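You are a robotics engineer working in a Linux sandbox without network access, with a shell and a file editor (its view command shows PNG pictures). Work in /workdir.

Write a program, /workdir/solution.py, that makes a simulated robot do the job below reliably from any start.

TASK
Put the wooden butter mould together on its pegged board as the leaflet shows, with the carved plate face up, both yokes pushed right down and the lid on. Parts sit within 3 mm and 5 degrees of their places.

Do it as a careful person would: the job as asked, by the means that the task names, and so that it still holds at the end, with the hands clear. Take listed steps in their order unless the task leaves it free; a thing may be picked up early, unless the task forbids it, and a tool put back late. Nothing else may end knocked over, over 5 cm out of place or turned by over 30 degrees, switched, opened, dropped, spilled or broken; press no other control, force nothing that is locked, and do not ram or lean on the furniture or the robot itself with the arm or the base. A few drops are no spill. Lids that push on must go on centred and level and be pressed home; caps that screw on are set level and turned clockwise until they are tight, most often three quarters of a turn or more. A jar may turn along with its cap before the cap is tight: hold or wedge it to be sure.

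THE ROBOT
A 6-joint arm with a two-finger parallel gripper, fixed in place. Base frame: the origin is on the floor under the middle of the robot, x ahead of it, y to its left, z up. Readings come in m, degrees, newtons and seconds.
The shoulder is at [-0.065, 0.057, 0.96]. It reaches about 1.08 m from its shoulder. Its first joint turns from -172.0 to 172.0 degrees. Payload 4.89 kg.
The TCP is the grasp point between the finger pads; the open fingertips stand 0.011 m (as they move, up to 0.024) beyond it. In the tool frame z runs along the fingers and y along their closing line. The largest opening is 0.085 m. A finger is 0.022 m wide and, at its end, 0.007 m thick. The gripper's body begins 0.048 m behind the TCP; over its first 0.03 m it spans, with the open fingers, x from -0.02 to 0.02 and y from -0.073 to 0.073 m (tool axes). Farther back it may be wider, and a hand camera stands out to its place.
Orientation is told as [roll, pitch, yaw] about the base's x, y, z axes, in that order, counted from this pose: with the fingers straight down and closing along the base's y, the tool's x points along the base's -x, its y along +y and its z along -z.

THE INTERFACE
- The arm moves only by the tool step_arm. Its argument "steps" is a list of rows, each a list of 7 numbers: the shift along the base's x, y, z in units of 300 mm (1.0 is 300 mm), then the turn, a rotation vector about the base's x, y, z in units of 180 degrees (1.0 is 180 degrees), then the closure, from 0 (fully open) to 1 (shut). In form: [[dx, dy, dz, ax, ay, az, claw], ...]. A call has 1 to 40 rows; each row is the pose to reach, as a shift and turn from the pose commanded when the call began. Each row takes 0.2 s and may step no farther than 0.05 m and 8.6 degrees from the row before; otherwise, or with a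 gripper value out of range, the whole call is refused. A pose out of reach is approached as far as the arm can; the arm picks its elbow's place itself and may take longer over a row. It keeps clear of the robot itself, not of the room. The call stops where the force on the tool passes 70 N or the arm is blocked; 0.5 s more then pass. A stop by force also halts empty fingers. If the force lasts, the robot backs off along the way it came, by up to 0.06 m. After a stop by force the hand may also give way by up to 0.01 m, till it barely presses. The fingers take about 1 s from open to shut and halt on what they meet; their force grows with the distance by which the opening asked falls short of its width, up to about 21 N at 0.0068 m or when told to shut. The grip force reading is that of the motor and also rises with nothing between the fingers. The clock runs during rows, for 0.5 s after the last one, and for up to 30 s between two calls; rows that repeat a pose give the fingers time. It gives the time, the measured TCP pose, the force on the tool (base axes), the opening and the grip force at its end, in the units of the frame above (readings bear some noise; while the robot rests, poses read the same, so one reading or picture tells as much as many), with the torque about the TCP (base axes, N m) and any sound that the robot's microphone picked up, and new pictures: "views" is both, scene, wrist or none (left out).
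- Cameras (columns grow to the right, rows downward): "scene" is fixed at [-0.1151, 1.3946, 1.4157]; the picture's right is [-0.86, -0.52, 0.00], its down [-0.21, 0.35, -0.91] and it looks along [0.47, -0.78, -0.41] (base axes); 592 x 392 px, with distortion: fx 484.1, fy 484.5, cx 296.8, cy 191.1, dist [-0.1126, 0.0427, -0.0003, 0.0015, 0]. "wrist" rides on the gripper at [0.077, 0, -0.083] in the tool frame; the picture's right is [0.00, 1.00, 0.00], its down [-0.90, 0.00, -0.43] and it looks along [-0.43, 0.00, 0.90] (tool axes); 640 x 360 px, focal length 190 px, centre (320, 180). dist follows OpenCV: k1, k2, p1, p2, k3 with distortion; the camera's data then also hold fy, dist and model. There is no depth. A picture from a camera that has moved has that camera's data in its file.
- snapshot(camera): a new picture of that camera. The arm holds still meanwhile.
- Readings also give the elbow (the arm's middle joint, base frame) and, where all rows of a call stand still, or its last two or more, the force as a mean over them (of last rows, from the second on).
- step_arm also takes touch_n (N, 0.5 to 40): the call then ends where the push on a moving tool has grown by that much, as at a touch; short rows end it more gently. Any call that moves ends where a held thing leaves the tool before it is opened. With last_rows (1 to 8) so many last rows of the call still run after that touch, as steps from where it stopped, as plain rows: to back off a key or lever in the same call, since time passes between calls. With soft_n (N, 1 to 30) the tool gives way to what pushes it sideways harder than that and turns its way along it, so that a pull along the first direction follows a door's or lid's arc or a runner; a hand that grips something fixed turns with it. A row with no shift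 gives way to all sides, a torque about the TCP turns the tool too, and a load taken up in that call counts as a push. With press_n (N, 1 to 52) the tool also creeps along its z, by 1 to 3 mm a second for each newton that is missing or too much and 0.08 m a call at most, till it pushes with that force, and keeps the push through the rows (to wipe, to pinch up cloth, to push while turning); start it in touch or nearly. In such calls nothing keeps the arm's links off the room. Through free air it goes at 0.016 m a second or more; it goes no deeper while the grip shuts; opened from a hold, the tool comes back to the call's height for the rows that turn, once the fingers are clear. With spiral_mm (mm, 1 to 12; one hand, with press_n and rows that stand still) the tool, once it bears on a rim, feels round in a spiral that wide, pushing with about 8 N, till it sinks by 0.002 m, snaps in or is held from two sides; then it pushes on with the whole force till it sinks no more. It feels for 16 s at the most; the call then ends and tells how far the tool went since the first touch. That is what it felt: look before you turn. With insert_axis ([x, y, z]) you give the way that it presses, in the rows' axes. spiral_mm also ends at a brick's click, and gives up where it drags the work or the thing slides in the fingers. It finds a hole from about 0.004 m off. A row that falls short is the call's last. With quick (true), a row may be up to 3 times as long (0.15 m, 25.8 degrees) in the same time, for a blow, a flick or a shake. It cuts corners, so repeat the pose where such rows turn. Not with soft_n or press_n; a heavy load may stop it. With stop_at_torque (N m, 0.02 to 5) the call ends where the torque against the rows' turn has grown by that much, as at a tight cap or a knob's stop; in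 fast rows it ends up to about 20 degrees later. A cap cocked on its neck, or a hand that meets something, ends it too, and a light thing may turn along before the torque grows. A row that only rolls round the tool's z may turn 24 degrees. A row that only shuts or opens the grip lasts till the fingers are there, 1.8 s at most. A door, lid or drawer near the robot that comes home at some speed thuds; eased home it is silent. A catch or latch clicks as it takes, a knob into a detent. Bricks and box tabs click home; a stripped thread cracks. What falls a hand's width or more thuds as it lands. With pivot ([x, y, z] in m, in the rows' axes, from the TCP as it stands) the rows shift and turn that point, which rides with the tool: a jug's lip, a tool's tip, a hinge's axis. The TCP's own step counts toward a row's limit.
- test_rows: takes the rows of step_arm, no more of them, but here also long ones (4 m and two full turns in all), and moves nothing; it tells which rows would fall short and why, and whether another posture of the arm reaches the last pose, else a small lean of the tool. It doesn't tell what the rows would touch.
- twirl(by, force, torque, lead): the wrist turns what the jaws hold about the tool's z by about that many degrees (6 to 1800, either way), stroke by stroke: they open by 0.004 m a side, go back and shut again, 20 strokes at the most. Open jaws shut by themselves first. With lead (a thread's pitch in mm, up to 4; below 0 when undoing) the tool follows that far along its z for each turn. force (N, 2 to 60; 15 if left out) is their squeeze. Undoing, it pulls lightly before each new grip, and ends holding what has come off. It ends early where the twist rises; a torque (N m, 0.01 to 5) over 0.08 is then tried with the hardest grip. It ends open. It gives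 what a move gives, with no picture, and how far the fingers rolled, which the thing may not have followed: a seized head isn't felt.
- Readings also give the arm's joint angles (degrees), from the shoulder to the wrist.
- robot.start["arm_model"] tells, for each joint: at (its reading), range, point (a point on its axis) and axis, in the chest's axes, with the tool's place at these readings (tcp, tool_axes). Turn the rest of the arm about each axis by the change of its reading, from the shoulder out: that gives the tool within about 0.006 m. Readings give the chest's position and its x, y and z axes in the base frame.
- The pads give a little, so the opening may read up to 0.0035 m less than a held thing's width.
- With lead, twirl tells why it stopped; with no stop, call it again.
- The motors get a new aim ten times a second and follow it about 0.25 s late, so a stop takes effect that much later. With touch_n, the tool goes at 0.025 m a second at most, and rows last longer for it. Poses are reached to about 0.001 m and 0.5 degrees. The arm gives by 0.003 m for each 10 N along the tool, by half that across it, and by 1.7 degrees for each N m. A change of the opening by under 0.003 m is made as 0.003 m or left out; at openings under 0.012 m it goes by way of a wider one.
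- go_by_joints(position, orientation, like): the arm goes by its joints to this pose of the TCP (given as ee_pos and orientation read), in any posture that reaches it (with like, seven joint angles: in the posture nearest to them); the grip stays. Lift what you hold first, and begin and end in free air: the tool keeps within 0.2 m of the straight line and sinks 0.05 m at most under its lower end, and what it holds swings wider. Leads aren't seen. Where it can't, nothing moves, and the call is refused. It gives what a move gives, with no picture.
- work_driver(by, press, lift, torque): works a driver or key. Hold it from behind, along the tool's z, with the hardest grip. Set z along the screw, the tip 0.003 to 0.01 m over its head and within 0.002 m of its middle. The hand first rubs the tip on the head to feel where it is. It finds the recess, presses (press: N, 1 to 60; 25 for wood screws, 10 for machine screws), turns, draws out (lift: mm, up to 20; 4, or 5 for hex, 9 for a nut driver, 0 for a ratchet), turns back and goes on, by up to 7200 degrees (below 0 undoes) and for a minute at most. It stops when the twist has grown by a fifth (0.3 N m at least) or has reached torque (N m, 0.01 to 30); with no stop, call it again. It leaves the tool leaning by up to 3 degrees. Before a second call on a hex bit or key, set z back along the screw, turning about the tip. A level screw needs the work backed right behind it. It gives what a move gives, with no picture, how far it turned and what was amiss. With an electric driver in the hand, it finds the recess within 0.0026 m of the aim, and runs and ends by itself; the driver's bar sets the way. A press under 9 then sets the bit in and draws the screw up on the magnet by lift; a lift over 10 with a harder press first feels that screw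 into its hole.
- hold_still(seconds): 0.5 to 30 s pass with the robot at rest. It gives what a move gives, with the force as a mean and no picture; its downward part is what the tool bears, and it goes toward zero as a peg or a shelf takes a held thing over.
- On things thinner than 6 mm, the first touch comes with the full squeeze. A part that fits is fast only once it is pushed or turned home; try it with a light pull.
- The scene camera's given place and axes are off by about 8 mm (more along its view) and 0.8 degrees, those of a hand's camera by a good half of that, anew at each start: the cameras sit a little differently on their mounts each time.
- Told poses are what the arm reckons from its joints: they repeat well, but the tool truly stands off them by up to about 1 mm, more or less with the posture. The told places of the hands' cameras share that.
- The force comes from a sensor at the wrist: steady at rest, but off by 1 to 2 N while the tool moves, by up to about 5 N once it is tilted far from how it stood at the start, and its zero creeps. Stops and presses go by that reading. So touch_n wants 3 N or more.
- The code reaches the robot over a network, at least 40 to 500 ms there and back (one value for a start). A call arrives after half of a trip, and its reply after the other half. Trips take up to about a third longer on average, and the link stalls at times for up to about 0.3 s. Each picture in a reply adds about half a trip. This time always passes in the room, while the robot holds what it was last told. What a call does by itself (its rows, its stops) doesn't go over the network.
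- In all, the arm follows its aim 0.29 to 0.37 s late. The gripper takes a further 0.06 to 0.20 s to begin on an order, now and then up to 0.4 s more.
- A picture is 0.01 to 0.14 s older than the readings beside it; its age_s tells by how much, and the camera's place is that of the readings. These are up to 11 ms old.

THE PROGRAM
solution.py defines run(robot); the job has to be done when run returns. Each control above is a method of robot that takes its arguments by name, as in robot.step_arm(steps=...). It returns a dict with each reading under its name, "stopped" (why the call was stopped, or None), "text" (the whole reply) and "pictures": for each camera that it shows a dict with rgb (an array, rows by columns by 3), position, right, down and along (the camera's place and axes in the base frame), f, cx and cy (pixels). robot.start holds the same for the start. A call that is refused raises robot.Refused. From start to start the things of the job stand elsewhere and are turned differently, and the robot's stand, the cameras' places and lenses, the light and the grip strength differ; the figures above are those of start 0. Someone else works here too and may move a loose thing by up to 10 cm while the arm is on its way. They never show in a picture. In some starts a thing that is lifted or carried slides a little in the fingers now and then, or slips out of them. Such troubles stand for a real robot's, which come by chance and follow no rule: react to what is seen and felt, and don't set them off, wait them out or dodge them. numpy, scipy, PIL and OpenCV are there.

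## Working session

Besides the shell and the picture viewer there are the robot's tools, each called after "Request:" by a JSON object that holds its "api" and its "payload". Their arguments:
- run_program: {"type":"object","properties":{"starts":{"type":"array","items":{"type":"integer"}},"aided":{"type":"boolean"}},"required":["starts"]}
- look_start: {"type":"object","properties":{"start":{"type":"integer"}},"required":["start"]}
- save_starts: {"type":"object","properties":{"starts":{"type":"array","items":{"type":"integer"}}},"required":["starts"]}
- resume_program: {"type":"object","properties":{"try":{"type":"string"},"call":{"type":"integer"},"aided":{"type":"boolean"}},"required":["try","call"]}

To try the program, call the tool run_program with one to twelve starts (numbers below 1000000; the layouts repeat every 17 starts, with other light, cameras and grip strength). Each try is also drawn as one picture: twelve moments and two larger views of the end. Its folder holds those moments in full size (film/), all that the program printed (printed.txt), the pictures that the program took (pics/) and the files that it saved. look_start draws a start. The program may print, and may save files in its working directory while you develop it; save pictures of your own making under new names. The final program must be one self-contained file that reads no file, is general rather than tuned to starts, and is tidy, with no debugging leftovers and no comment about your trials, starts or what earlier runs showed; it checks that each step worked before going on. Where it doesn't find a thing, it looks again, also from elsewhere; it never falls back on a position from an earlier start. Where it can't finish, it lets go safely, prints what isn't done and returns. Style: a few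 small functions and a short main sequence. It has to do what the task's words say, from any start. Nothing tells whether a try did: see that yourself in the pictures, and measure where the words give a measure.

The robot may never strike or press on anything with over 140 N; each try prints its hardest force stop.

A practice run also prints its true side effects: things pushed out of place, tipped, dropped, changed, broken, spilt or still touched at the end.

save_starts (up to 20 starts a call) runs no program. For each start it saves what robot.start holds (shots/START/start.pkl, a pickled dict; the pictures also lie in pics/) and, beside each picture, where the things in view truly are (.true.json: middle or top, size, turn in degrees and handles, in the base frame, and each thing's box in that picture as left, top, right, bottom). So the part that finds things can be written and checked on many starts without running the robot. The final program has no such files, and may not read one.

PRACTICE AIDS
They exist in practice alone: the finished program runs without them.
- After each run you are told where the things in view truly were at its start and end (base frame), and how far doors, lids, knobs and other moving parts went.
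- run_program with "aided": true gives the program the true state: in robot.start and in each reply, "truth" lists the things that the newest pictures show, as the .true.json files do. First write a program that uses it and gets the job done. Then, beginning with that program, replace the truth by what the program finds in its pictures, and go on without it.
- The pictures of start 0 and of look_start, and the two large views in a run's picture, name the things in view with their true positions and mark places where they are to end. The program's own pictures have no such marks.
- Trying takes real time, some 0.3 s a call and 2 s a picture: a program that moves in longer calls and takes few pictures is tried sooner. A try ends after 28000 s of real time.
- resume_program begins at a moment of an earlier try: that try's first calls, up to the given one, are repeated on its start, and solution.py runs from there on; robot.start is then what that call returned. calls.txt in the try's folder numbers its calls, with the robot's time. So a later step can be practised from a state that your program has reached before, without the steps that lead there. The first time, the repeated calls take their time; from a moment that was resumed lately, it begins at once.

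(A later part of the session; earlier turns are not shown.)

```bash
cd /workdir && cat dev/p1_core.py dev/p2_vision.py
```

```text
"""Assemble the wooden butter mould on its pegged board.

Every part is a small solid model that is fitted to the edges in the wrist
camera's pictures: on the table, in the hand and on the mould.  Lengths are in
metres (millimetres in the models) and poses are 4 x 4 matrices.
"""
import contextlib
import copy
import itertools

import cv2
import numpy as np
from numpy.linalg import inv as inverse
from scipy.spatial.transform import Rotation

MM = 0.001
UP = np.array([0.0, 0.0, 1.0])
FINGERS_DOWN = np.diag([-1.0, 1.0, -1.0])
FULL_OPENING = 0.085
TABLE_GUESS = 0.74


class Trouble(Exception):
    """A step did not work."""


class Lost(Trouble):
    """Something is not where it was thought to be."""


# ---------------------------------------------------------------- poses

def pose(position=(0, 0, 0), rotation=np.eye(3)):
    matrix = np.eye(4)
    matrix[:3, :3], matrix[:3, 3] = rotation, position
    return matrix


def turn(axis, degrees):
    return Rotation.from_euler(axis, degrees, degrees=True).as_matrix()


def from_rotvec(vector):
    return Rotation.from_rotvec(vector).as_matrix()


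def to_rotvec(rotation):
    return Rotation.from_matrix(rotation).as_rotvec()


def apply(matrix, points):
    return np.asarray(points) @ matrix[:3, :3].T + matrix[:3, 3]


def raised(matrix, height):
    return pose(UP * height) @ matrix


def backed_off(tool, distance):
    return tool @ pose([0, 0, -distance])


def nudge(six):
    """The small motion given by a shift and a rotation vector."""
    return pose(six[:3], from_rotvec(six[3:]))


def difference(a, b):
    """Shift and rotation vector, in base axes, that lead from pose a to pose b."""
    return np.r_[b[:3, 3] - a[:3, 3], to_rotvec(b[:3, :3] @ a[:3, :3].T)]


def spread(x, y, z, about_x, about_y, about_z):
    """How far a pose may be off, from millimetres and degrees."""
    return np.r_[np.array([x, y, z]) * MM, np.radians([about_x, about_y, about_z])]


def exceeds(motion, limits):
    return bool((np.abs(motion) > limits).any())


def unit(vectors):
    return vectors / np.maximum(np.linalg.norm(vectors, axis=-1, keepdims=True), 1e-12)


def wrapped(degrees):
    return (degrees + 180) % 360 - 180


def heading(vector):
    return np.degrees(np.arctan2(vector[1], vector[0]))


def lean_and_yaw(rotation):
    """Split a tool orientation into a lean (rotation vector) and a yaw (degrees)."""
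    axis = np.cross(-UP, rotation[:, 2])
    lean = unit(axis) * np.arctan2(np.linalg.norm(axis), -rotation[2, 2])
    return lean, heading((from_rotvec(-lean) @ rotation @ FINGERS_DOWN)[:, 0])


def tool_rotation(yaw, forward=0.0):
    """Fingers down at this yaw, then swung forward, away from the camera's side."""
    return turn("z", yaw) @ turn("y", -forward) @ FINGERS_DOWN


def fingertip(opening):
    """How far the fingertips stand beyond the TCP."""
    return np.sqrt(0.0571 ** 2 - (opening / 2 - 0.0049) ** 2) - 0.0323


# ---------------------------------------------------------------- models

def box(half_length, half_width, bottom, top, x=0.0, y=0.0):
    return np.array([[x - half_length, y - half_width, bottom], [x + half_length, y + half_width, top]]) * MM


def lattice(*coordinates):
    return np.stack(np.meshgrid(*coordinates, indexing="ij"), -1)


def skin_of(boxes, pitch):
    """Points all over the faces of these boxes."""
    points = []
    for low, high in boxes:
        grid = lattice(*[np.linspace(a, b, int((b - a) / pitch) + 2) for a, b in zip(low, high)])
        points.append(grid[((grid == low) | (grid == high)).any(-1)])
    return np.vstack(points)


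class Shape:
    """Boxes less cuts, with x the long way and z up.  Bumps are round bits without sharp edges."""

    def __init__(self, colour, solids, cuts=(), bumps=(), pitch=0.005):
        planes = [np.unique([b[:, axis] for b in [*solids, *cuts]]) for axis in range(3)]
        centres = lattice(*[(p[1:] + p[:-1]) / 2 for p in planes])
        filled = np.zeros(centres.shape[:3], bool)
        for index, (low, high) in enumerate([*solids, *cuts]):
            filled[((centres > low) & (centres < high)).all(-1)] = index < len(solids)
        cells = np.stack([lattice(*[p[:-1] for p in planes]), lattice(*[p[1:] for p in planes])], -2)
        self.colour = colour
        self.boxes = np.array([*cells[filled], *bumps])
        self.bounds = np.array([[p[0] for p in planes], [p[-1] for p in planes]])
        self.size = self.bounds[1] - self.bounds[0]
        self.centre = self.bounds.mean(0)
        self.symmetric = bool((filled == filled[::-1, ::-1]).all() and np.allclose(planes[1], -planes[1][::-1]))
        self.skin = skin_of([*solids, *bumps], pitch)
        self.middles, self.spans, self.faces = map(np.array, zip(*self.edge_pieces(planes, filled)))

    def distance(self, points):
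        """The least distance of these points from the shape's outer box."""
        beyond = np.maximum(self.skin.min(0) - points, points - self.skin.max(0))
        return np.linalg.norm(np.maximum(beyond, 0), axis=1).min()

    def with_edges(self, chosen):
        """The same shape with only some of its edge pieces."""
        shape = copy.copy(self)
        shape.middles, shape.spans, shape.faces = self.middles[chosen], self.spans[chosen], self.faces[chosen]
        return shape

    @staticmethod
    def edge_pieces(planes, filled):
        """Short pieces of the outside edges: middle, span and the normals of their two faces."""
        for a, b, c in ((0, 1, 2), (1, 2, 0), (2, 0, 1)):
            cell = np.pad(filled, 1).transpose(a, b, c)[1:-1]
            around = np.stack([cell[:, :-1, :-1], cell[:, :-1, 1:], cell[:, 1:, :-1], cell[:, 1:, 1:]], -1)
            for i, j, k in np.argwhere(around.sum(-1) == 1):
                start, length = planes[a][i], planes[a][i + 1] - planes[a][i]
                corner, axes = around[i, j, k].argmax(), np.eye(3)[[a, b, c]]
                faces = axes[1:] * [[1 - 2 * (corner // 2)], [1 - 2 * (corner % 2)]]
                count = round(length / np.clip(length / 4, 0.005, 0.009))
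                for n in range(count):
                    middle = np.array([start + (n + 0.5) * length / count, planes[b][j], planes[c][k]]) @ axes
                    yield middle, axes[0] * length / count, faces


BOTH = (-1, 1)
BEVEL = 0.8 * MM
BOARD = Shape("pale", [box(130, 65, 0, 22)], [box(113.7, 6.7, 12, 22, y=34 * s) for s in BOTH],
              [box(4, 4, 22, 30, x=48 * s) for s in BOTH])
PLATE = Shape("pale", [box(64, 27, 0, 16)])
SIDE = Shape("pale", [box(113, 6, 0, 72)],
             [box(6.7, 2.6, 0, 72, x=71 * s, y=3.4) for s in BOTH] + [box(7.7, 6, 60, 72, x=94 * s) for s in BOTH])
END = Shape("pale", [box(32.5, 6, 0, 62)])
YOKE = Shape("red", [box(54, 7, 0, 38)], [box(6.7, 7, 0, 12, x=34 * s) for s in BOTH])
LID = Shape("pale", [box(64, 27, 0, 12), box(74, 40, 12, 19)], bumps=[box(15, 15, 19, 50)])
LONG_HOLDER = Shape("wood", [box(125, 50, 0, 22)])
SHORT_HOLDER = Shape("wood", [box(50, 45, 0, 22)])
LEAFLET = Shape("white", [box(210, 96, 0, 2)], pitch=0.015,
                bumps=[box(210, 96 - 16 * n, 44 * n, 44 * n + 44, y=16 * n) for n in range(6)])


class Thing:
    def __init__(self, name, shape, place=np.eye(4)):
        self.name, self.shape, self.pose = name, shape, place
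        self.found = self.handled = False

    @property
    def centre(self):
        return apply(self.pose, self.shape.centre)

    @property
    def skin(self):
        return apply(self.pose, self.shape.skin)

    @property
    def level_frame(self):
        """Axes at the centre with z up and x along one of the thing's level edges."""
        edge = self.pose[:3, int(abs(self.pose[2, 0]) > 0.7)]
        return pose(self.centre, turn("z", heading(edge)))

    def encloses(self, point):
        point = apply(inverse(self.pose), point)
        return ((point > self.shape.boxes[:, 0] - MM) & (point < self.shape.boxes[:, 1] + MM)).all(1).any()

    def hides(self, points, eye):
        """Which of the points this thing hides from the eye."""
        back = inverse(self.pose)
        points = apply(back, points)
        rays = unit(apply(back, eye) - points) + 1e-9
        hidden = np.zeros(len(points), bool)
        near = np.linalg.norm(np.cross(self.shape.centre - points, rays), axis=1) < np.linalg.norm(self.shape.size)
        depths = (self.shape.boxes - points[near, None, None]) / rays[near, None, None]
        enter, leave = depths.min(2).max(-1), depths.max(2).min(-1)
        hidden[near] = (leave > np.maximum(enter, 0) + 0.3 * MM).any(1)
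        return hidden


def hand_slabs(opening):
    """The hand as rounded slabs, mirrored in y: x from, x to, (y, z) of both ends, radius."""
    h, t = opening / 2 / MM, fingertip(opening) / MM
    crank = np.radians(39 - 46 * opening / FULL_OPENING)
    knuckle = 30.6 + 31.7 * np.cos(crank), -83 + 31.7 * np.sin(crank)
    return MM * np.array([[-11, 11, h + 3.7, t - 3.7, h + 3.7, t - 36, 3.7],
                          [-8, 8, h + 8, t - 20, h + 8, t - 44, 6],
                          [-13.5, 13.5, h + 8, t - 44.6, h + 26, t - 50.6, 6],
                          [-19.5, 19.5, h + 7.8, t - 44.6, 12.7, -76.6, 6],
                          [-13.5, 13.5, h + 26, t - 50.6, *knuckle, 6.5],
                          [-20, 20, 0, -68, 15, -68, 20],
                          [-60, 40, 0, -120, 0, -280, 40],
                          [40, 100, 0, -100, 5, -100, 25]])


def slab_points(slab):
    x0, x1, y0, z0, y1, z1, radius = slab
    return np.array([[x, y + radius * np.cos(a), z + radius * np.sin(a)] for x in (x0, x1)
                     for y, z in ((y0, z0), (y1, z1)) for a in np.arange(8) * np.pi / 4])


def hand_distance(points, opening):
    """The least distance of these points, in the tool's frame, from the hand."""
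    points = points[np.argsort(np.linalg.norm(points - [0.02, 0, -0.05], axis=1))[:6000]]
    x, profile, gaps = points[:, 0], np.c_[np.abs(points[:, 1]), points[:, 2]], []
    for x0, x1, y0, z0, y1, z1, radius in hand_slabs(opening):
        line, offsets = np.array([y1 - y0, z1 - z0]), profile - [y0, z0]
        beside = np.linalg.norm(offsets - np.outer(np.clip(offsets @ line / (line @ line), 0, 1), line), axis=1)
        gaps.append(np.hypot(np.maximum(np.maximum(x0 - x, x - x1), 0), np.maximum(beside - radius, 0)).min())
    return min(gaps)


# ---------------------------------------------------------------- pictures

def camera_pose(picture):
    axes = np.array([picture["right"], picture["down"], picture["along"]]).T
    return pose(picture["position"], Rotation.from_matrix(axes).as_matrix())


class View:
    """One wrist picture.  The mount is a shared, growing correction of the camera's told place."""

    def __init__(self, picture, tool, opening, mount):
        rgb = cv2.GaussianBlur(picture["rgb"].astype(np.float32), (0, 0), 0.6)
        self.image = np.dstack([rgb, 2 * (rgb[..., 0] - rgb[..., 1])])
        self.told = camera_pose(picture)
        self.focal, self.middle = picture["f"], np.array([picture["cx"], picture["cy"]]) - 0.5
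        self.tool, self.opening, self.mount = tool, opening, mount
        self.clear = self.beside_the_hand()

    @property
    def camera(self):
        return self.told @ self.mount

    def project(self, points):
        local = apply(inverse(self.camera), points)
        return (local[..., :2] / np.maximum(local[..., 2:], 1e-3) * self.focal + self.middle).astype(np.float32)

    def beside_the_hand(self):
        """Mask of the pixels that neither the hand nor the picture's border spoils."""
        mask = np.zeros(self.image.shape[:2], np.float32)
        mask[3:-3, 3:-3] = 1
        for slab, side in itertools.product(hand_slabs(self.opening)[:6], BOTH):
            self.blank(mask, apply(self.tool, slab_points(slab) * [1, side, 1]))
        calibrated = not np.allclose(self.mount, np.eye(4))
        return cv2.erode(mask, np.ones((5, 5) if calibrated else (31, 31)), borderValue=1) * mask

    def sample(self, layer, points):
        return cv2.remap(layer, self.project(points), None, cv2.INTER_LINEAR)

    def blank(self, mask, points, margin=0):
        """Clear the mask inside the outline of these points."""
        if len(points):
            outline = cv2.convexHull(self.project(points).clip(-5000, 5000).round().astype(np.int32))
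            cv2.fillConvexPoly(mask, outline, 0)
            cv2.polylines(mask, [outline], True, 0, 1 + 2 * margin)

    def coloured(self, colour):
        """Mask of one class of colours, balanced on the grey body of the hand."""
        red, green, blue = np.log(self.image[..., :3] + 4).transpose(2, 0, 1)
        hand = np.s_[-22:-4, 290:350]
        redness, warmth = red - green - (red - green)[hand].mean(), red - blue - (red - blue)[hand].mean()
        table = cv2.blur(redness, (3, 3)) < -0.1
        brightness = green - np.median(green[table]) if table.any() else green - green.mean()
        wood = (warmth > 0.2) & (redness > 0)
        return {"table": table, "wood": wood, "red": wood & (redness > 0.27),
                "pale": wood & (redness < 0.33) & (brightness > -0.35),
                "white": ~table & (brightness > 0)}[colour].astype(np.float32)


# ---------------------------------------------------------------- fitting models to edges

class Edges:
    """The visible edge pieces of some things in one view, and the picture's edges across each."""

    STEP = 0.25

    def __init__(self, view, things, others):
        eye = view.camera[:3, 3]
        corners = np.vstack([apply(t.pose, t.shape.middles) for t in things])
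        spans = np.vstack([t.shape.spans @ t.pose[:3, :3].T for t in things])
        faces = np.vstack([t.shape.faces @ t.pose[:3, :3].T for t in things])
        facing = np.einsum("nfk,nk->nf", faces, unit(eye - corners))
        crease = facing.min(1) > 0
        rounding = unit(np.einsum("nfk,nf->nk", faces, np.where(crease[:, None], 1, np.abs(facing[:, ::-1]))))
        points = corners + BEVEL * (rounding - faces.sum(1))
        ends = np.stack([points - 0.35 * spans, points + 0.35 * spans], 1)
        along = np.diff(view.project(ends), axis=1)[:, 0]
        seen = (facing.max(1) > 0) & (~crease | (facing.min(1) > 0.12)) & (np.linalg.norm(along, axis=1) > 1)
        seen &= view.sample(view.clear, ends).min(1) > 0.9
        for thing in [*things, *others]:
            seen[seen] = ~thing.hides(corners[seen], eye)
        self.view, self.points, self.along = view, points[seen], along[seen]
        self.pixels = view.project(self.points)
        self.across = unit(self.along[:, ::-1] * [-1, 1])
        self.weights = np.where(crease[seen], 0.4, 1.0) * np.minimum(np.linalg.norm(self.along, axis=1) / 3, 1)
        self.local = apply(inverse(view.camera), self.points)
        slant = (self.across * self.local[:, :2]).sum(1) / self.local[:, 2]
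        self.gradient = np.c_[self.across, -slant] * view.focal / self.local[:, 2:]

    def by_motion(self, frame):
        """Pixels across each piece for small motions of the things in this frame."""
        gradient = self.gradient @ self.view.camera[:3, :3].T @ frame[:3, :3]
        return np.hstack([gradient, np.cross(apply(inverse(frame), self.points), gradient)])

    def by_mount(self):
        return -np.hstack([self.gradient, np.cross(self.local, self.gradient)])

    def peaks(self, reach):
        """Strength (0 to 1) of the picture's edges at offsets up to reach pixels across each piece."""
        offsets = np.arange(-reach - 0.5, reach + 0.6, self.STEP)
        line = self.pixels[:, None] + offsets[:, None] * self.across[:, None]
        profile = np.mean([cv2.remap(self.view.image, (line + t * self.along[:, None]).astype(np.float32), None,
                                     cv2.INTER_CUBIC, borderMode=cv2.BORDER_REPLICATE)
                           for t in np.linspace(-0.5, 0.5, 5)], axis=0)
        slope = cv2.blur(np.linalg.norm(profile[:, 4:] - profile[:, :-4], axis=2), (3, 1))
        peak = (slope >= cv2.dilate(slope, np.ones((1, 7)))) & (slope > 0.4 * cv2.dilate(slope, np.ones((1, 25))))
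        return peak * slope ** 2 / (slope ** 2 + 70)


def gather(edges, reach):
    """Offsets, and edge strengths and weights of the pieces, over several views."""
    strengths = np.vstack([e.peaks(reach) for e in edges])
    return np.linspace(-reach, reach, strengths.shape[1]), strengths, np.concatenate([e.weights for e in edges])


def visible_edges(views, things, others):
    return [e for e in (Edges(view, things, others) for view in views) if len(e.points)]


def roam(edges, slopes, sigma):
    """The motion, within about sigma, that lays most pieces on edges: an annealed random search."""
    blur = np.median(np.linalg.norm(slopes * sigma, axis=1))
    reach = int(np.clip(2.5 * np.percentile(np.linalg.norm(slopes * sigma, axis=1), 80), 3, 45))
    offsets, strengths, weights = gather(edges, reach)
    scaled, rng = slopes * sigma, np.random.default_rng(0)
    rarity = (scaled @ np.linalg.inv(scaled.T @ scaled + np.eye(len(sigma))) * scaled).sum(1)
    weights, chosen = weights * np.sqrt(rarity + 1e-6), rng.permutation(len(weights))[:250]
    strengths, weights, slopes = strengths[chosen] * weights[chosen, None], weights[chosen], slopes[chosen]
    elite, scale = np.zeros((1, len(sigma))), 1.0
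    while True:
        width = max(0.8, 0.25 * blur * scale)
        merit = np.zeros_like(strengths)
        for size in (0.5, 1.0, 1.6):
            merit += cv2.dilate(strengths, np.ones((1, 1 + 2 * int(size * width / Edges.STEP))))
        merit[:, [0, -1]] = 0
        strides = rng.normal(size=(2500, len(sigma))) * sigma * scale
        strides[:1000] *= np.eye(len(sigma))[rng.choice(np.flatnonzero(sigma), 1000)] / scale
        tries = np.vstack([elite, elite[rng.integers(len(elite), size=2500)] + strides])
        index = np.clip((tries @ slopes.T + reach) / Edges.STEP + 0.5, 0, len(offsets) - 1).astype(int)
        score = merit[np.arange(len(weights)), index].sum(1) / weights.sum() / 3
        score -= 0.003 * ((tries / (sigma + 1e-9)) ** 2).sum(1)
        elite = tries[np.argsort(-score)[:40]]
        if blur * scale < 1:
            return elite[0]
        scale *= 0.55


def settle(edges, slopes, sigma, moved):
    """Robust least squares on the nearest edges, with a prior that counts the motion so far."""
    offsets, strengths, weights = gather(edges, 4)
    scaled, change = slopes * sigma, np.zeros(len(sigma))
    for width in (1.5, 1.0, 0.7, 0.5):
        misses = offsets - (scaled @ change)[:, None]
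        merit = strengths / (1 + (misses / width) ** 2) ** 2
        trust = merit.max(1) * weights / 0.7 ** 2
        change = np.linalg.solve(scaled.T * trust @ scaled + np.eye(len(sigma)),
                                 scaled.T @ (trust * offsets[merit.argmax(1)]) - moved / (sigma + 1e-9))
    return change * sigma


def support(views, things, others, unseen=0.0):
    """The share of the visible edge pieces that lie on edges of the pictures."""
    edges = visible_edges(views, things, others)
    if sum(len(e.points) for e in edges) < 10:
        return unseen
    offsets, strengths, weights = gather(edges, 4)
    return float(np.average((strengths * np.exp(-(offsets / 1.4) ** 4)).max(1), weights=weights))


def fit(views, things, others, sigma, frame=None, mount_sigma=np.zeros(6)):
    """Move the things as one body (and the camera's mount, if free) onto the edges.  Gives the support."""
    frame = things[0].level_frame if frame is None else frame
    sigma, moved = np.r_[sigma, mount_sigma], np.zeros(12)
    for breadth in (1.0, 0.8, 0.25, None, None):
        edges = visible_edges(views, things, others)
        if not edges:
            return 0.0
        slopes = np.vstack([np.hstack([e.by_motion(frame), e.by_mount()]) for e in edges])
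        change = roam(edges, slopes, sigma * breadth) if breadth else settle(edges, slopes, sigma, moved)
        moved += change
        motion = frame @ nudge(change[:6]) @ inverse(frame)
        for thing in things:
            thing.pose = motion @ thing.pose
        views[0].mount[:] = views[0].mount @ nudge(change[6:])
    return support(views, things, others)


# ---------------------------------------------------------------- searching

class Table:
    """The table top, with x pointing away from the robot.  Until it is seen, it is taken to lie ahead."""

    def __init__(self, views, base, height=TABLE_GUESS):
        grid = lattice(*[np.arange(-1.7, 1.7, 0.01)] * 2, [height])[:, :, 0]
        green = sum(view.sample(view.coloured("table") * view.clear, grid) for view in views) > 0.5
        green = cv2.morphologyEx(green.astype(np.uint8), cv2.MORPH_OPEN, np.ones((5, 5)))
        if not green.any():
            green[np.linalg.norm(grid[..., :2] - base[:2] - [0.5, 0], axis=2) < 0.3] = 1
        _, labels, stats, _ = cv2.connectedComponentsWithStats(green)
        top = grid[labels == 1 + stats[1:, cv2.CC_STAT_AREA].argmax()]
        middle, size, yaw = cv2.minAreaRect(top[:, :2].astype(np.float32))
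        yaw += 90 * (size[0] > size[1])
        yaw += 180 * (turn("z", yaw)[:2, 0] @ (middle - base[:2]) < 0)
        self.pose, self.half = pose([*middle, height], turn("z", yaw)), np.sort(size) / 2
        self.height, self.yaw, self.middle = height, yaw, top.mean(0)
        stand = base[:2] + 0.25 * np.array(list(itertools.product(BOTH, BOTH)))
        self.room = cv2.convexHull(np.vstack([top[:, :2], stand]).astype(np.float32))

    def inset(self, point):
        """How far a point is inside the space between the robot and the table's far edges, where no wall can be."""
        return cv2.pointPolygonTest(self.room, tuple(point[:2].tolist()), True)

    def corners(self):
        return apply(self.pose, lattice(*np.outer(self.half, BOTH), [0]).reshape(-1, 3))


def locate_leaflet(views, table):
    """The pose in which a leaning sheet covers the most white and has the most table beside it."""
    sheet = lattice(np.linspace(-0.19, 0.19, 7), [0], np.linspace(0.015, 0.2, 5)).reshape(-1, 3)
    border = np.vstack([sheet[:5] - [0.04, 0, 0], sheet[-5:] + [0.04, 0, 0], sheet[::5] - [0, 0.03, 0.015]])
    points = np.vstack([sheet, border])
    points[:, 1] += 0.73 * points[:, 2] - 0.096
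    white, green = [[v.coloured(colour) * v.clear for v in views] for colour in ("white", "table")]
    rng, scale = np.random.default_rng(0), np.array([0.4, 0.5, 2.0])
    elite = np.array([[*table.pose[:2, 3], 0]])
    for _ in range(9):
        tries = elite[rng.integers(len(elite), size=4000)] + rng.normal(size=(4000, 3)) * scale
        rotations = Rotation.from_euler("z", tries[:, 2]).as_matrix()
        places = points @ rotations.transpose(0, 2, 1) + np.c_[tries[:, :2], np.full(4000, table.height)][:, None]
        score = sum(view.sample(w - g, places[:, :len(sheet)]).mean(1) + view.sample(g, places[:, len(sheet):]).mean(1)
                    for view, w, g in zip(views, white, green))
        elite, scale = tries[np.argsort(-score)[:40]], scale * 0.5
    return pose([*elite[0, :2], table.height], turn("z", np.degrees(elite[0, 2])))


def outlines(views, others, colour, size, height, region, count=4, cell=0.003):
    """The likeliest places (x, y, yaw) of a level rectangle of this colour and size at this height."""
    (x0, y0), (x1, y1) = region[:, :2].min(0), region[:, :2].max(0)
    grid = lattice(np.arange(x0, x1, cell), np.arange(y0, y1, cell), [height])[:, :, 0]
    ridges, filled, seen = 0j, 0.0, 0.3
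    for view in views:
        clear = view.clear.copy()
        for skin in (other.skin for other in others):
            view.blank(clear, skin[skin[:, 2] > height - 4 * MM])
        clear = cv2.erode(view.sample(clear, grid), np.ones((3, 3)))
        image = view.sample(view.image, grid)
        slope = cv2.Sobel(image, -1, 0, 1, scale=1 / 8) + 1j * cv2.Sobel(image, -1, 1, 0, scale=1 / 8)
        ridges = ridges + clear * (slope ** 2).sum(2) / ((np.abs(slope) ** 2).sum(2) + 100)
        filled = filled + clear * view.sample(view.coloured(colour), grid)
        seen = seen + clear
    ridges, filled = (ridges / seen).astype(np.complex64), (filled / seen).astype(np.float32)
    radius = int(np.hypot(*size) / 2 / cell) + 3
    window = lattice(*[np.arange(-radius, radius + 1) * cell] * 2)
    best, best_yaw = np.full(filled.shape, -1.0), np.zeros(filled.shape)
    for yaw in np.arange(0, 180, min(8, np.degrees(3.5 * cell / max(size)))):
        beyond = np.abs(window @ turn("z", yaw)[:2, :2]) - np.array(size) / 2
        ends, flanks = [(np.exp(-(beyond[..., a] / cell / 1.2) ** 2) * (beyond[..., 1 - a] < 0)) for a in (0, 1)]
        inside = (beyond.max(-1) < -cell / 2).astype(float)
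        border = 0.4 * ends / ends.sum() - 0.6 * flanks / flanks.sum()
        score = cv2.filter2D((ridges * np.exp(-2j * np.radians(yaw))).real.astype(np.float32), -1, border)
        score += 0.6 * cv2.filter2D(filled, -1, inside / inside.sum())
        best_yaw[score > best], best = yaw, np.maximum(score, best)
    peaks = np.argwhere((best == cv2.dilate(best, np.ones((9, 9)))) & (best > 0.45))
    return [(*grid[i, j, :2], best_yaw[i, j]) for i, j in sorted(peaks, key=lambda p: -best[tuple(p)])[:count]]


def shift_group(things, lead_pose):
    """Move the things as one body until the first has this pose."""
    motion = lead_pose @ inverse(things[0].pose)
    for thing in things:
        thing.pose = motion @ thing.pose


def search(views, things, others, region, rests, count=4):
    """Put the things where they fit best in the region.  Rests are the first one's possible (rotation, floor)."""
    shape, best = things[0].shape, (0.0, things[0].pose)
    for rotation, floor in rests:
        size = np.abs(rotation @ shape.size)
        for x, y, yaw in outlines(views, others, shape.colour, size[:2], floor + size[2], region, count):
            for flip in (0, 180)[:1 + (len(things) > 1 or not shape.symmetric)]:
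                shift_group(things, pose([x, y, floor + size[2] / 2], turn("z", yaw + flip) @ rotation)
                            @ pose(-shape.centre))
                score = fit(views, things, others, spread(8, 10, 0.5, 0, 0, 4))
                if score > best[0] and not any(other.encloses(things[0].centre) for other in others):
                    best = score, things[0].pose
    shift_group(things, best[1])
    return best[0]
```

```bash
cd /workdir && cat dev/p3_arm.py dev/p4_bench.py
```

```text
# ---------------------------------------------------------------- the arm

class Arm:
    """Straight moves to absolute poses, and the arm's reach."""

    JOINTS = [0, 1, 3, 4, 5, 6]

    def __init__(self, robot):
        self.robot = robot
        model = robot.start["arm_model"]
        chest = pose(robot.start["chest position"], np.array(robot.start["chest axes"]).T)
        self.points = apply(chest, model["point"])[self.JOINTS]
        self.axes = np.array(model["axis"])[self.JOINTS] @ chest[:3, :3].T
        self.home_joints = np.array(model["at"])[self.JOINTS]
        self.limits = np.array(model["range"])[self.JOINTS] + [[5, -5], [5, -5], [14, -5], [5, -5], [5, -5], [4, -4]]
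        self.base = self.points[0] * [1, 1, 0]
        self.claw = 0.0
        self.read(robot.start)
        self.home = self.aim = self.tool

    def read(self, reply):
        self.reply = reply
        self.tool = pose(reply["ee_pos"], turn("xyz", reply["orientation"]) @ FINGERS_DOWN)
        self.joints = np.array(reply["joint angles"])[self.JOINTS]
        self.opening = reply["grip_width"]

    def outward(self, position):
        return unit((position - self.base) * [1, 1, 0])

    def forward(self, joints):
        """The tool's pose, and the joints' axes and places, at these joint angles."""
        motion, axes, points = np.eye(4), [], []
        for point, axis, angle in zip(self.points, self.axes, np.radians(joints - self.home_joints)):
            axes.append(motion[:3, :3] @ axis)
            points.append(apply(motion, point))
            rotation = cv2.Rodrigues(unit(axis) * angle)[0]
            motion = motion @ pose(point - rotation @ point, rotation)
        return motion @ self.home, np.array(axes), np.array(points)

    def solve(self, goal):
        """Joint angles for a tool pose, or None where it is out of easy reach."""
        swing = heading(self.outward(goal[:3, 3])) - 12
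        joints = np.array([swing, 25, 90, 115, 90, swing - lean_and_yaw(goal[:3, :3])[1]], float)
        for _ in range(20):
            tool, axes, points = self.forward(joints)
            error = difference(tool, goal)
            if np.abs(error).max() < 3e-4:
                joints[5] = wrapped(joints[5])
                inside = (joints > self.limits[:, 0]) & (joints < self.limits[:, 1])
                return joints if inside.all() and 25 < joints[4] < 155 else None
            rates = np.hstack([np.cross(axes, tool[:3, 3] - points), axes])
            change = np.degrees(np.linalg.solve(rates @ rates.T + 1e-4 * np.eye(6), rates @ error))
            joints += change * min(1, 25 / np.abs(change).max())
        return None

    def within_reach(self, goal):
        """The goal, drawn towards the middle of the arm's range as far as need be."""
        way = self.outward(goal[:3, 3]) * np.sign(0.55 - np.linalg.norm((goal[:3, 3] - self.base)[:2]))
        drawn = (pose(way * distance) @ goal for distance in np.arange(0, 0.3, 0.02))
        return next((p for p in drawn if self.solve(p) is not None), None)

    def path(self, start, goal, step):
        """Poses from the start to the goal, turning the way that the wrist allows."""
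        (lean0, yaw0), (lean1, yaw1) = lean_and_yaw(start[:3, :3]), lean_and_yaw(goal[:3, :3])
        swing = wrapped(heading(self.outward(goal[:3, 3])) - heading(self.outward(start[:3, 3])))
        twist = wrapped(yaw1 - yaw0)
        if abs(twist) + abs(swing) > 5:
            rolls = [self.solve(end) for end in (start, goal)]
            rolls = [self.joints[5] if joints is None else joints[5] for joints in rolls]
            twist += 360 * round((swing + rolls[0] - rolls[1] - twist) / 360)
        shift = goal[:3, 3] - start[:3, 3]
        angle = np.hypot(twist, np.degrees(np.linalg.norm(lean1 - lean0)))
        count = int(max(1, np.ceil(np.linalg.norm(shift) / step), np.ceil(angle / 7)))
        return [pose(start[:3, 3] + t * shift,
                     from_rotvec(lean0 + t * (lean1 - lean0)) @ tool_rotation(yaw0 + t * twist))
                for t in np.linspace(0, 1, count + 1)[1:]]

    def follow(self, poses, settle=1, **options):
        """Go through these poses.  Tells whether the arm got to the last one unhindered."""
        while poses:
            batch, poses = poses[:22], poses[22:]
            rows = [[*(difference(self.aim, p) / np.repeat([0.3, np.pi], 3)).tolist(), self.claw] for p in batch]
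            self.read(self.robot.step_arm(steps=rows + rows[-1:] * (0 if poses else settle), **options))
            line = unit(batch[-1][:3, 3] - self.aim[:3, 3])
            if "out of reach" in self.reply["text"] or (self.reply["stopped"] and "touch_n" not in options):
                self.aim = self.tool
                return False
            if self.reply["stopped"]:
                self.aim = pose(line * (line @ (self.tool[:3, 3] - batch[-1][:3, 3]))) @ batch[-1]
                return False
            self.aim = batch[-1]
        return True

    def go(self, poses, settle=1):
        if not self.follow(poses, settle):
            raise Trouble(f"the arm stopped short ({self.reply['stopped'] or 'out of reach'})")

    def move(self, goal, step=0.04, settle=1):
        self.go(self.path(self.aim, goal, step), settle)

    def feel(self, goal, force=5.0, step=0.005):
        """Go slowly towards the goal.  Tells whether the tool touched something."""
        touched = not self.follow(self.path(self.aim, goal, step), settle=0, touch_n=force)
        if touched and "as was asked" not in (self.reply["stopped"] or ""):
            raise Trouble(f"the arm stopped short ({self.reply['stopped'] or 'out of reach'})")
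        return touched

    def feel_round(self):
        """Press lightly and circle until the held part sinks.  Gives how far it sank."""
        height = self.tool[2, 3]
        self.read(self.robot.step_arm(steps=[[0.0] * 6 + [self.claw]] * 3, press_n=8, spiral_mm=4))
        self.aim = self.tool
        return height - self.tool[2, 3]

    def true_up(self, goal, tolerance):
        """Bring the tool's yaw within this many degrees of the goal's.  Tiny turns only work with a run-up."""
        bias = 0.0
        for attempt in range(8):
            error = np.degrees(difference(self.tool, goal)[5])
            trace("yaw", round(error, 2))
            if abs(error) < tolerance:
                return
            bias += 0.4 * error * (attempt > 0)
            self.go([pose(self.aim[:3, 3], turn("z", angle) @ goal[:3, :3])
                     for angle in (bias + 1.5 * BOTH[attempt % 2], bias)])

    def land(self, goal, tip, run_up):
        """Bring this point of the tool exactly over its goal.  Tiny shifts only work with a run-up."""
        aim = pose(goal[:3, 3], self.aim[:3, :3])
        for attempt in range(7):
            error = (apply(goal, tip) - apply(self.tool, tip)) * [1, 1, 0]
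            trace("creep", np.r_[error, difference(self.tool, goal)[3:]])
            if attempt and np.linalg.norm(error) < (0.2 + 0.03 * attempt) * MM:
                return
            aim = pose(error * (0, 0.9, 0.6)[min(attempt, 2)]) @ aim
            self.go([pose(run_up) @ aim, aim])

    def grip(self, opening):
        self.claw = float(np.clip(1 - opening / FULL_OPENING, 0, 1))
        self.follow([self.aim], settle=2)

    def retreat(self, distance):
        """Draw the hand back along its fingers, as far as the arm reaches."""
        steps = [backed_off(self.aim, d) for d in np.arange(distance, 0, -0.012)[::-1]]
        self.go([p for p in steps if self.solve(p) is not None], settle=2)
        if exceeds(difference(self.aim, self.tool), spread(1.3, 1.3, 1.3, 0.7, 0.7, 0.7)):
            trace("resync", np.round(difference(self.aim, self.tool) / spread(1, 1, 1, 1, 1, 1), 1))
            self.aim = self.tool


# ---------------------------------------------------------------- the bench

GOOD_FIT = 0.72
SLIGHTLY = spread(1, 1, 0.3, 0, 0, 0.6)
SOMEWHAT = spread(5, 5, 0.5, 0, 0, 3)
HOLDER_FLOOR = 0.010
PARTS_TOP = 0.10


def filled_holder(name, shape, holder, yaw):
    """Two like parts standing face to face in their holder."""
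    twins = [Thing(name, shape, pose(rotation=turn("z", yaw + flip)) @ pose([0, -0.029, HOLDER_FLOOR]))
             for flip in (0, 180)]
    return twins + [Thing("holder", holder)]


class Bench:
    """The robot and what it knows of the table.  Things that move together form a group."""

    def __init__(self, robot):
        self.robot, self.arm, self.mount = robot, Arm(robot), np.eye(4)
        self.views = [View(robot.start["pictures"]["wrist"], self.arm.tool, self.arm.opening, self.mount)]
        self.camera_in_hand = inverse(self.arm.tool) @ self.views[0].told
        self.table = Table(self.views, self.arm.base)
        self.mould, self.leaflet = [Thing("board", BOARD)], Thing("leaflet", LEAFLET)
        self.groups = [self.mould, [Thing("lid", LID)], [Thing("plate", PLATE)],
                       filled_holder("long side", SIDE, LONG_HOLDER, 0), filled_holder("end", END, SHORT_HOLDER, 90),
                       [Thing("yoke", YOKE)], [Thing("yoke", YOKE)]]
        self.held, self.in_hand, self.held_fit, self.calibrated = None, None, 0.0, False

    def others(self, *things):
        """All things whose places are known, but for these and the one in the hand."""
        return [t for t in [self.leaflet, *itertools.chain(*self.groups)] if t.found and t not in (self.held, *things)]

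    def set_apart(self, thing):
        for group in self.groups:
            group[:] = [t for t in group if t is not thing]
        self.groups = [group for group in self.groups if group] + [[thing]]

    def look(self):
        picture = self.robot.snapshot(camera="wrist")["pictures"]["wrist"]
        view = View(picture, camera_pose(picture) @ inverse(self.camera_in_hand), self.arm.opening, self.mount)
        trace("view", view)
        if self.held:
            self.gauge_held(view)
            view.blank(view.clear, self.held.skin, margin=2)
        return view

    def gauge_held(self, view):
        """Measure how the part lies in the hand.  The clearest picture counts, unless the part has since slid."""
        part, twist = self.held, 2 if self.held.shape is LID else 0.3
        part.pose = view.tool @ self.in_hand
        pads = view.tool @ pose([0, 0, fingertip(view.opening) - 0.008])
        steady = self.refit([view], [part], spread(0.8, 0.8, 0.2, 0.05, 0.08, twist), frame=pads)
        unmoved = part.pose
        slid = self.refit([view], [part], spread(5, 0.5, 5, 0.1, 5, 2 * twist), frame=pads)
        trace("slid", round(steady, 2), round(slid - steady, 2), np.round(difference(inverse(view.tool) @ unmoved, inverse(view.tool) @ part.pose) / spread(1, 1, 1, 1, 1, 1), 1))
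        far = exceeds(difference(unmoved, part.pose), spread(2.3, 2.3, 2.3, 2, 2, 2))
        if slid > max(steady + 0.06, GOOD_FIT if far else self.held_fit):
            self.in_hand, self.held_fit = inverse(view.tool) @ part.pose, slid
        elif steady > self.held_fit or steady < 0.5:
            self.in_hand, self.held_fit = inverse(view.tool) @ unmoved, steady
        part.pose = view.tool @ self.in_hand
        trace("in hand", self.in_hand)

    def refit(self, views, things, sigma, **options):
        score = fit(views, things, self.others(*things), sigma, **options)
        trace("fit", things, score)
        return score

    # ------------------------------------------------------------ keeping clear

    def gap(self, tool, opening, ignore=(), load=None):
        """The least distance from the hand, and from a load (shape, pose in the hand), to the things."""
        near = [t.skin for t in self.others(*ignore) if np.linalg.norm(t.centre - tool[:3, 3]) < 0.55]
        points = apply(inverse(tool), np.vstack([*near, UP * 9]))
        gap = hand_distance(points, opening)
        return min(gap, load[0].distance(apply(inverse(load[1]), points))) if load else gap

    def headroom(self, tool, opening, load=None):
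        """How high the lowest point of the hand, or of its load, is above the table."""
        points = np.vstack([slab_points(slab) * [1, side, 1] for slab in hand_slabs(opening) for side in BOTH])
        points = np.vstack([points, apply(load[1], load[0].skin)]) if load else points
        return apply(tool, points)[:, 2].min() - self.table.height

    def wrist_is_clear(self, tool):
        """Whether the arm reaches this pose with its wrist clear of walls, table and leaflet."""
        joints = self.arm.solve(tool)
        if joints is None:
            return False
        wrist = np.vstack([self.arm.forward(joints)[2][3:], apply(tool, [0, 0, -0.24])])
        things = np.vstack([t.skin[::7] for t in self.others()] + [UP * 9])
        return (min(self.table.inset(point) for point in wrist) > 0.05 and wrist[:, 2].min() > self.table.height + 0.08
                and np.linalg.norm(things[:, None] - wrist, axis=2).min() > 0.075)

    @property
    def load(self):
        return (self.held.shape, self.in_hand) if self.held else None

    def is_free(self, tool, margin=0.015):
        return self.gap(tool, self.arm.opening, load=self.load) > margin

    def travel(self, goal, step=0.04):
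        """Go up, across above the parts and down to the goal."""
        arm = self.arm
        for headroom in PARTS_TOP + np.arange(0.012, 0.25, 0.03):
            ends = [arm.within_reach(raised(p, max(0, headroom - self.headroom(p, arm.opening, self.load))))
                    for p in (arm.aim, goal)]
            if any(end is None for end in ends):
                break
            across = arm.path(*ends, step)
            if all(self.headroom(p, arm.opening, self.load) > PARTS_TOP and self.is_free(p) for p in across[::2]):
                return arm.go(arm.path(arm.aim, ends[0], step) + across + arm.path(ends[1], goal, step), settle=2)
        raise Trouble("there is no clear way for the hand")

    def look_from(self, goals):
        """Pictures from those of these poses that are reachable and clear."""
        views = []
        for goal in map(self.arm.within_reach, goals):
            if goal is not None and self.is_free(goal, 0.025) and self.wrist_is_clear(goal):
                self.travel(goal)
                views.append(self.look())
        return views

    # ------------------------------------------------------------ finding things

    def survey(self, round_number=0):
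        """Pictures of the whole table, from other places in each round."""
        table, twist = self.table, (0, 45, -45)[round_number % 3]
        height = 0.32 + 0.06 * bool(self.held)
        spots = [(-0.14, 0.27), (-0.14, 0), (-0.14, -0.27), (0.08, -0.27), (0.08, 0), (0.08, 0.27)]
        spots = [apply(table.pose, [x - 0.08 * bool(twist), y, height]) for x, y in spots]
        if np.linalg.norm(spots[-1] - self.arm.aim[:3, 3]) < np.linalg.norm(spots[0] - self.arm.aim[:3, 3]):
            spots.reverse()
        return self.look_from(pose(spot, tool_rotation(table.yaw + twist)) for spot in spots)

    def find_table(self):
        arm = self.arm
        arm.move(raised(arm.aim, max(0, TABLE_GUESS + 0.32 - arm.aim[2, 3])))
        for twist in (0, 60, -60):
            middle = self.table.middle
            self.views += self.look_from([pose(middle + 0.32 * UP, tool_rotation(heading(arm.outward(middle)) + twist))])
            self.table = Table(self.views, arm.base)

    def calibrate(self, views):
        """Find the camera's true mount and the table's height from views all round the board."""
        board = self.mould[0]
        azimuth = heading(self.arm.outward(board.centre)) - 12
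        angles = ((0, 0, 0.26), (-90, 0, 0.21), (-90, 25, 0.23), (0, 25, 0.23), (90, 25, 0.23), (90, 0, 0.21))
        close = self.look_from(self.aimed_at(board.centre, azimuth + yaw, *rest) for yaw, *rest in angles)
        if len(close) < 3 or self.refit(close, self.mould, spread(8, 8, 3, 0, 0, 2),
                                        mount_sigma=spread(4, 4, 6, 0.5, 0.5, 0.5)) < GOOD_FIT:
            self.mount[:] = np.eye(4)
            return False
        for view in close + views:
            view.clear = view.beside_the_hand()
        seen = [view for view in views if support([view], self.mould, []) > 0.5]
        self.refit(close + seen, self.mould, spread(1, 1, 1, 0, 0, 0.5), mount_sigma=spread(1, 1, 1, 0.3, 0.3, 0.3))
        self.table = Table(self.views + views, self.arm.base, board.pose[2, 3])
        return True

    def aimed_at(self, target, yaw, forward, distance):
        """A tool pose from which the target shows above the fingers."""
        rotation = tool_rotation(yaw, forward)
        return pose(target - rotation @ (self.camera_in_hand[:3, 3] + distance * np.array([-0.31, 0, 0.95])), rotation)

    def get_bearings(self):
        """Find the table, the leaflet and the board, and calibrate the camera on the board."""
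        self.find_table()
        for round_number in range(3):
            views = self.survey(round_number)
            self.leaflet.pose, self.leaflet.found = locate_leaflet(views, self.table), True
            score = search(views, self.mould, [self.leaflet], self.table.corners(), [(np.eye(3), self.table.height)], 2)
            if score > 0.4 and self.calibrate(views):
                self.mould[0].found = self.calibrated = True
                return views
        raise Trouble("the board was not found")

    def find(self, views, group, fallen):
        """Search the table for a group.  A single part may also have fallen over."""
        lead, height = group[0], self.table.height
        in_holder = lead.shape in (SIDE, END)
        rests = [(np.eye(3), height + HOLDER_FLOOR)] * in_holder
        if len(group) == 1 or not in_holder:
            rests += [(np.eye(3), height)]
        score = search(views, group, self.others(*group), self.table.corners(), rests)
        if score < 0.85 and fallen and len(group) == 1 and group is not self.mould:
            rests += [(turn(axis, angle), height) for axis, angle in (("x", 90), ("x", -90), ("y", 90), ("x", 180))]
            score = search(views, group, self.others(*group), self.table.corners(), rests)
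        trace("fit", group, score)
        return score > GOOD_FIT

    def take_stock(self, views=None):
        """Check where all things are, and search for those that are new or have moved."""
        for round_number in range(3):
            views = views if views and not round_number else self.survey(round_number)
            for group in self.groups:
                if group[0].found and group[0] is not self.held:
                    found = self.refit(views, group, SOMEWHAT) > GOOD_FIT
                    for thing in group:
                        thing.found = found
            for group in [group for group in self.groups if not group[0].found]:
                found = self.find(views, group, fallen=round_number > 0 or group[0].handled)
                for thing in group:
                    thing.found = found
            if all(group[0].found for group in self.groups):
                return
```

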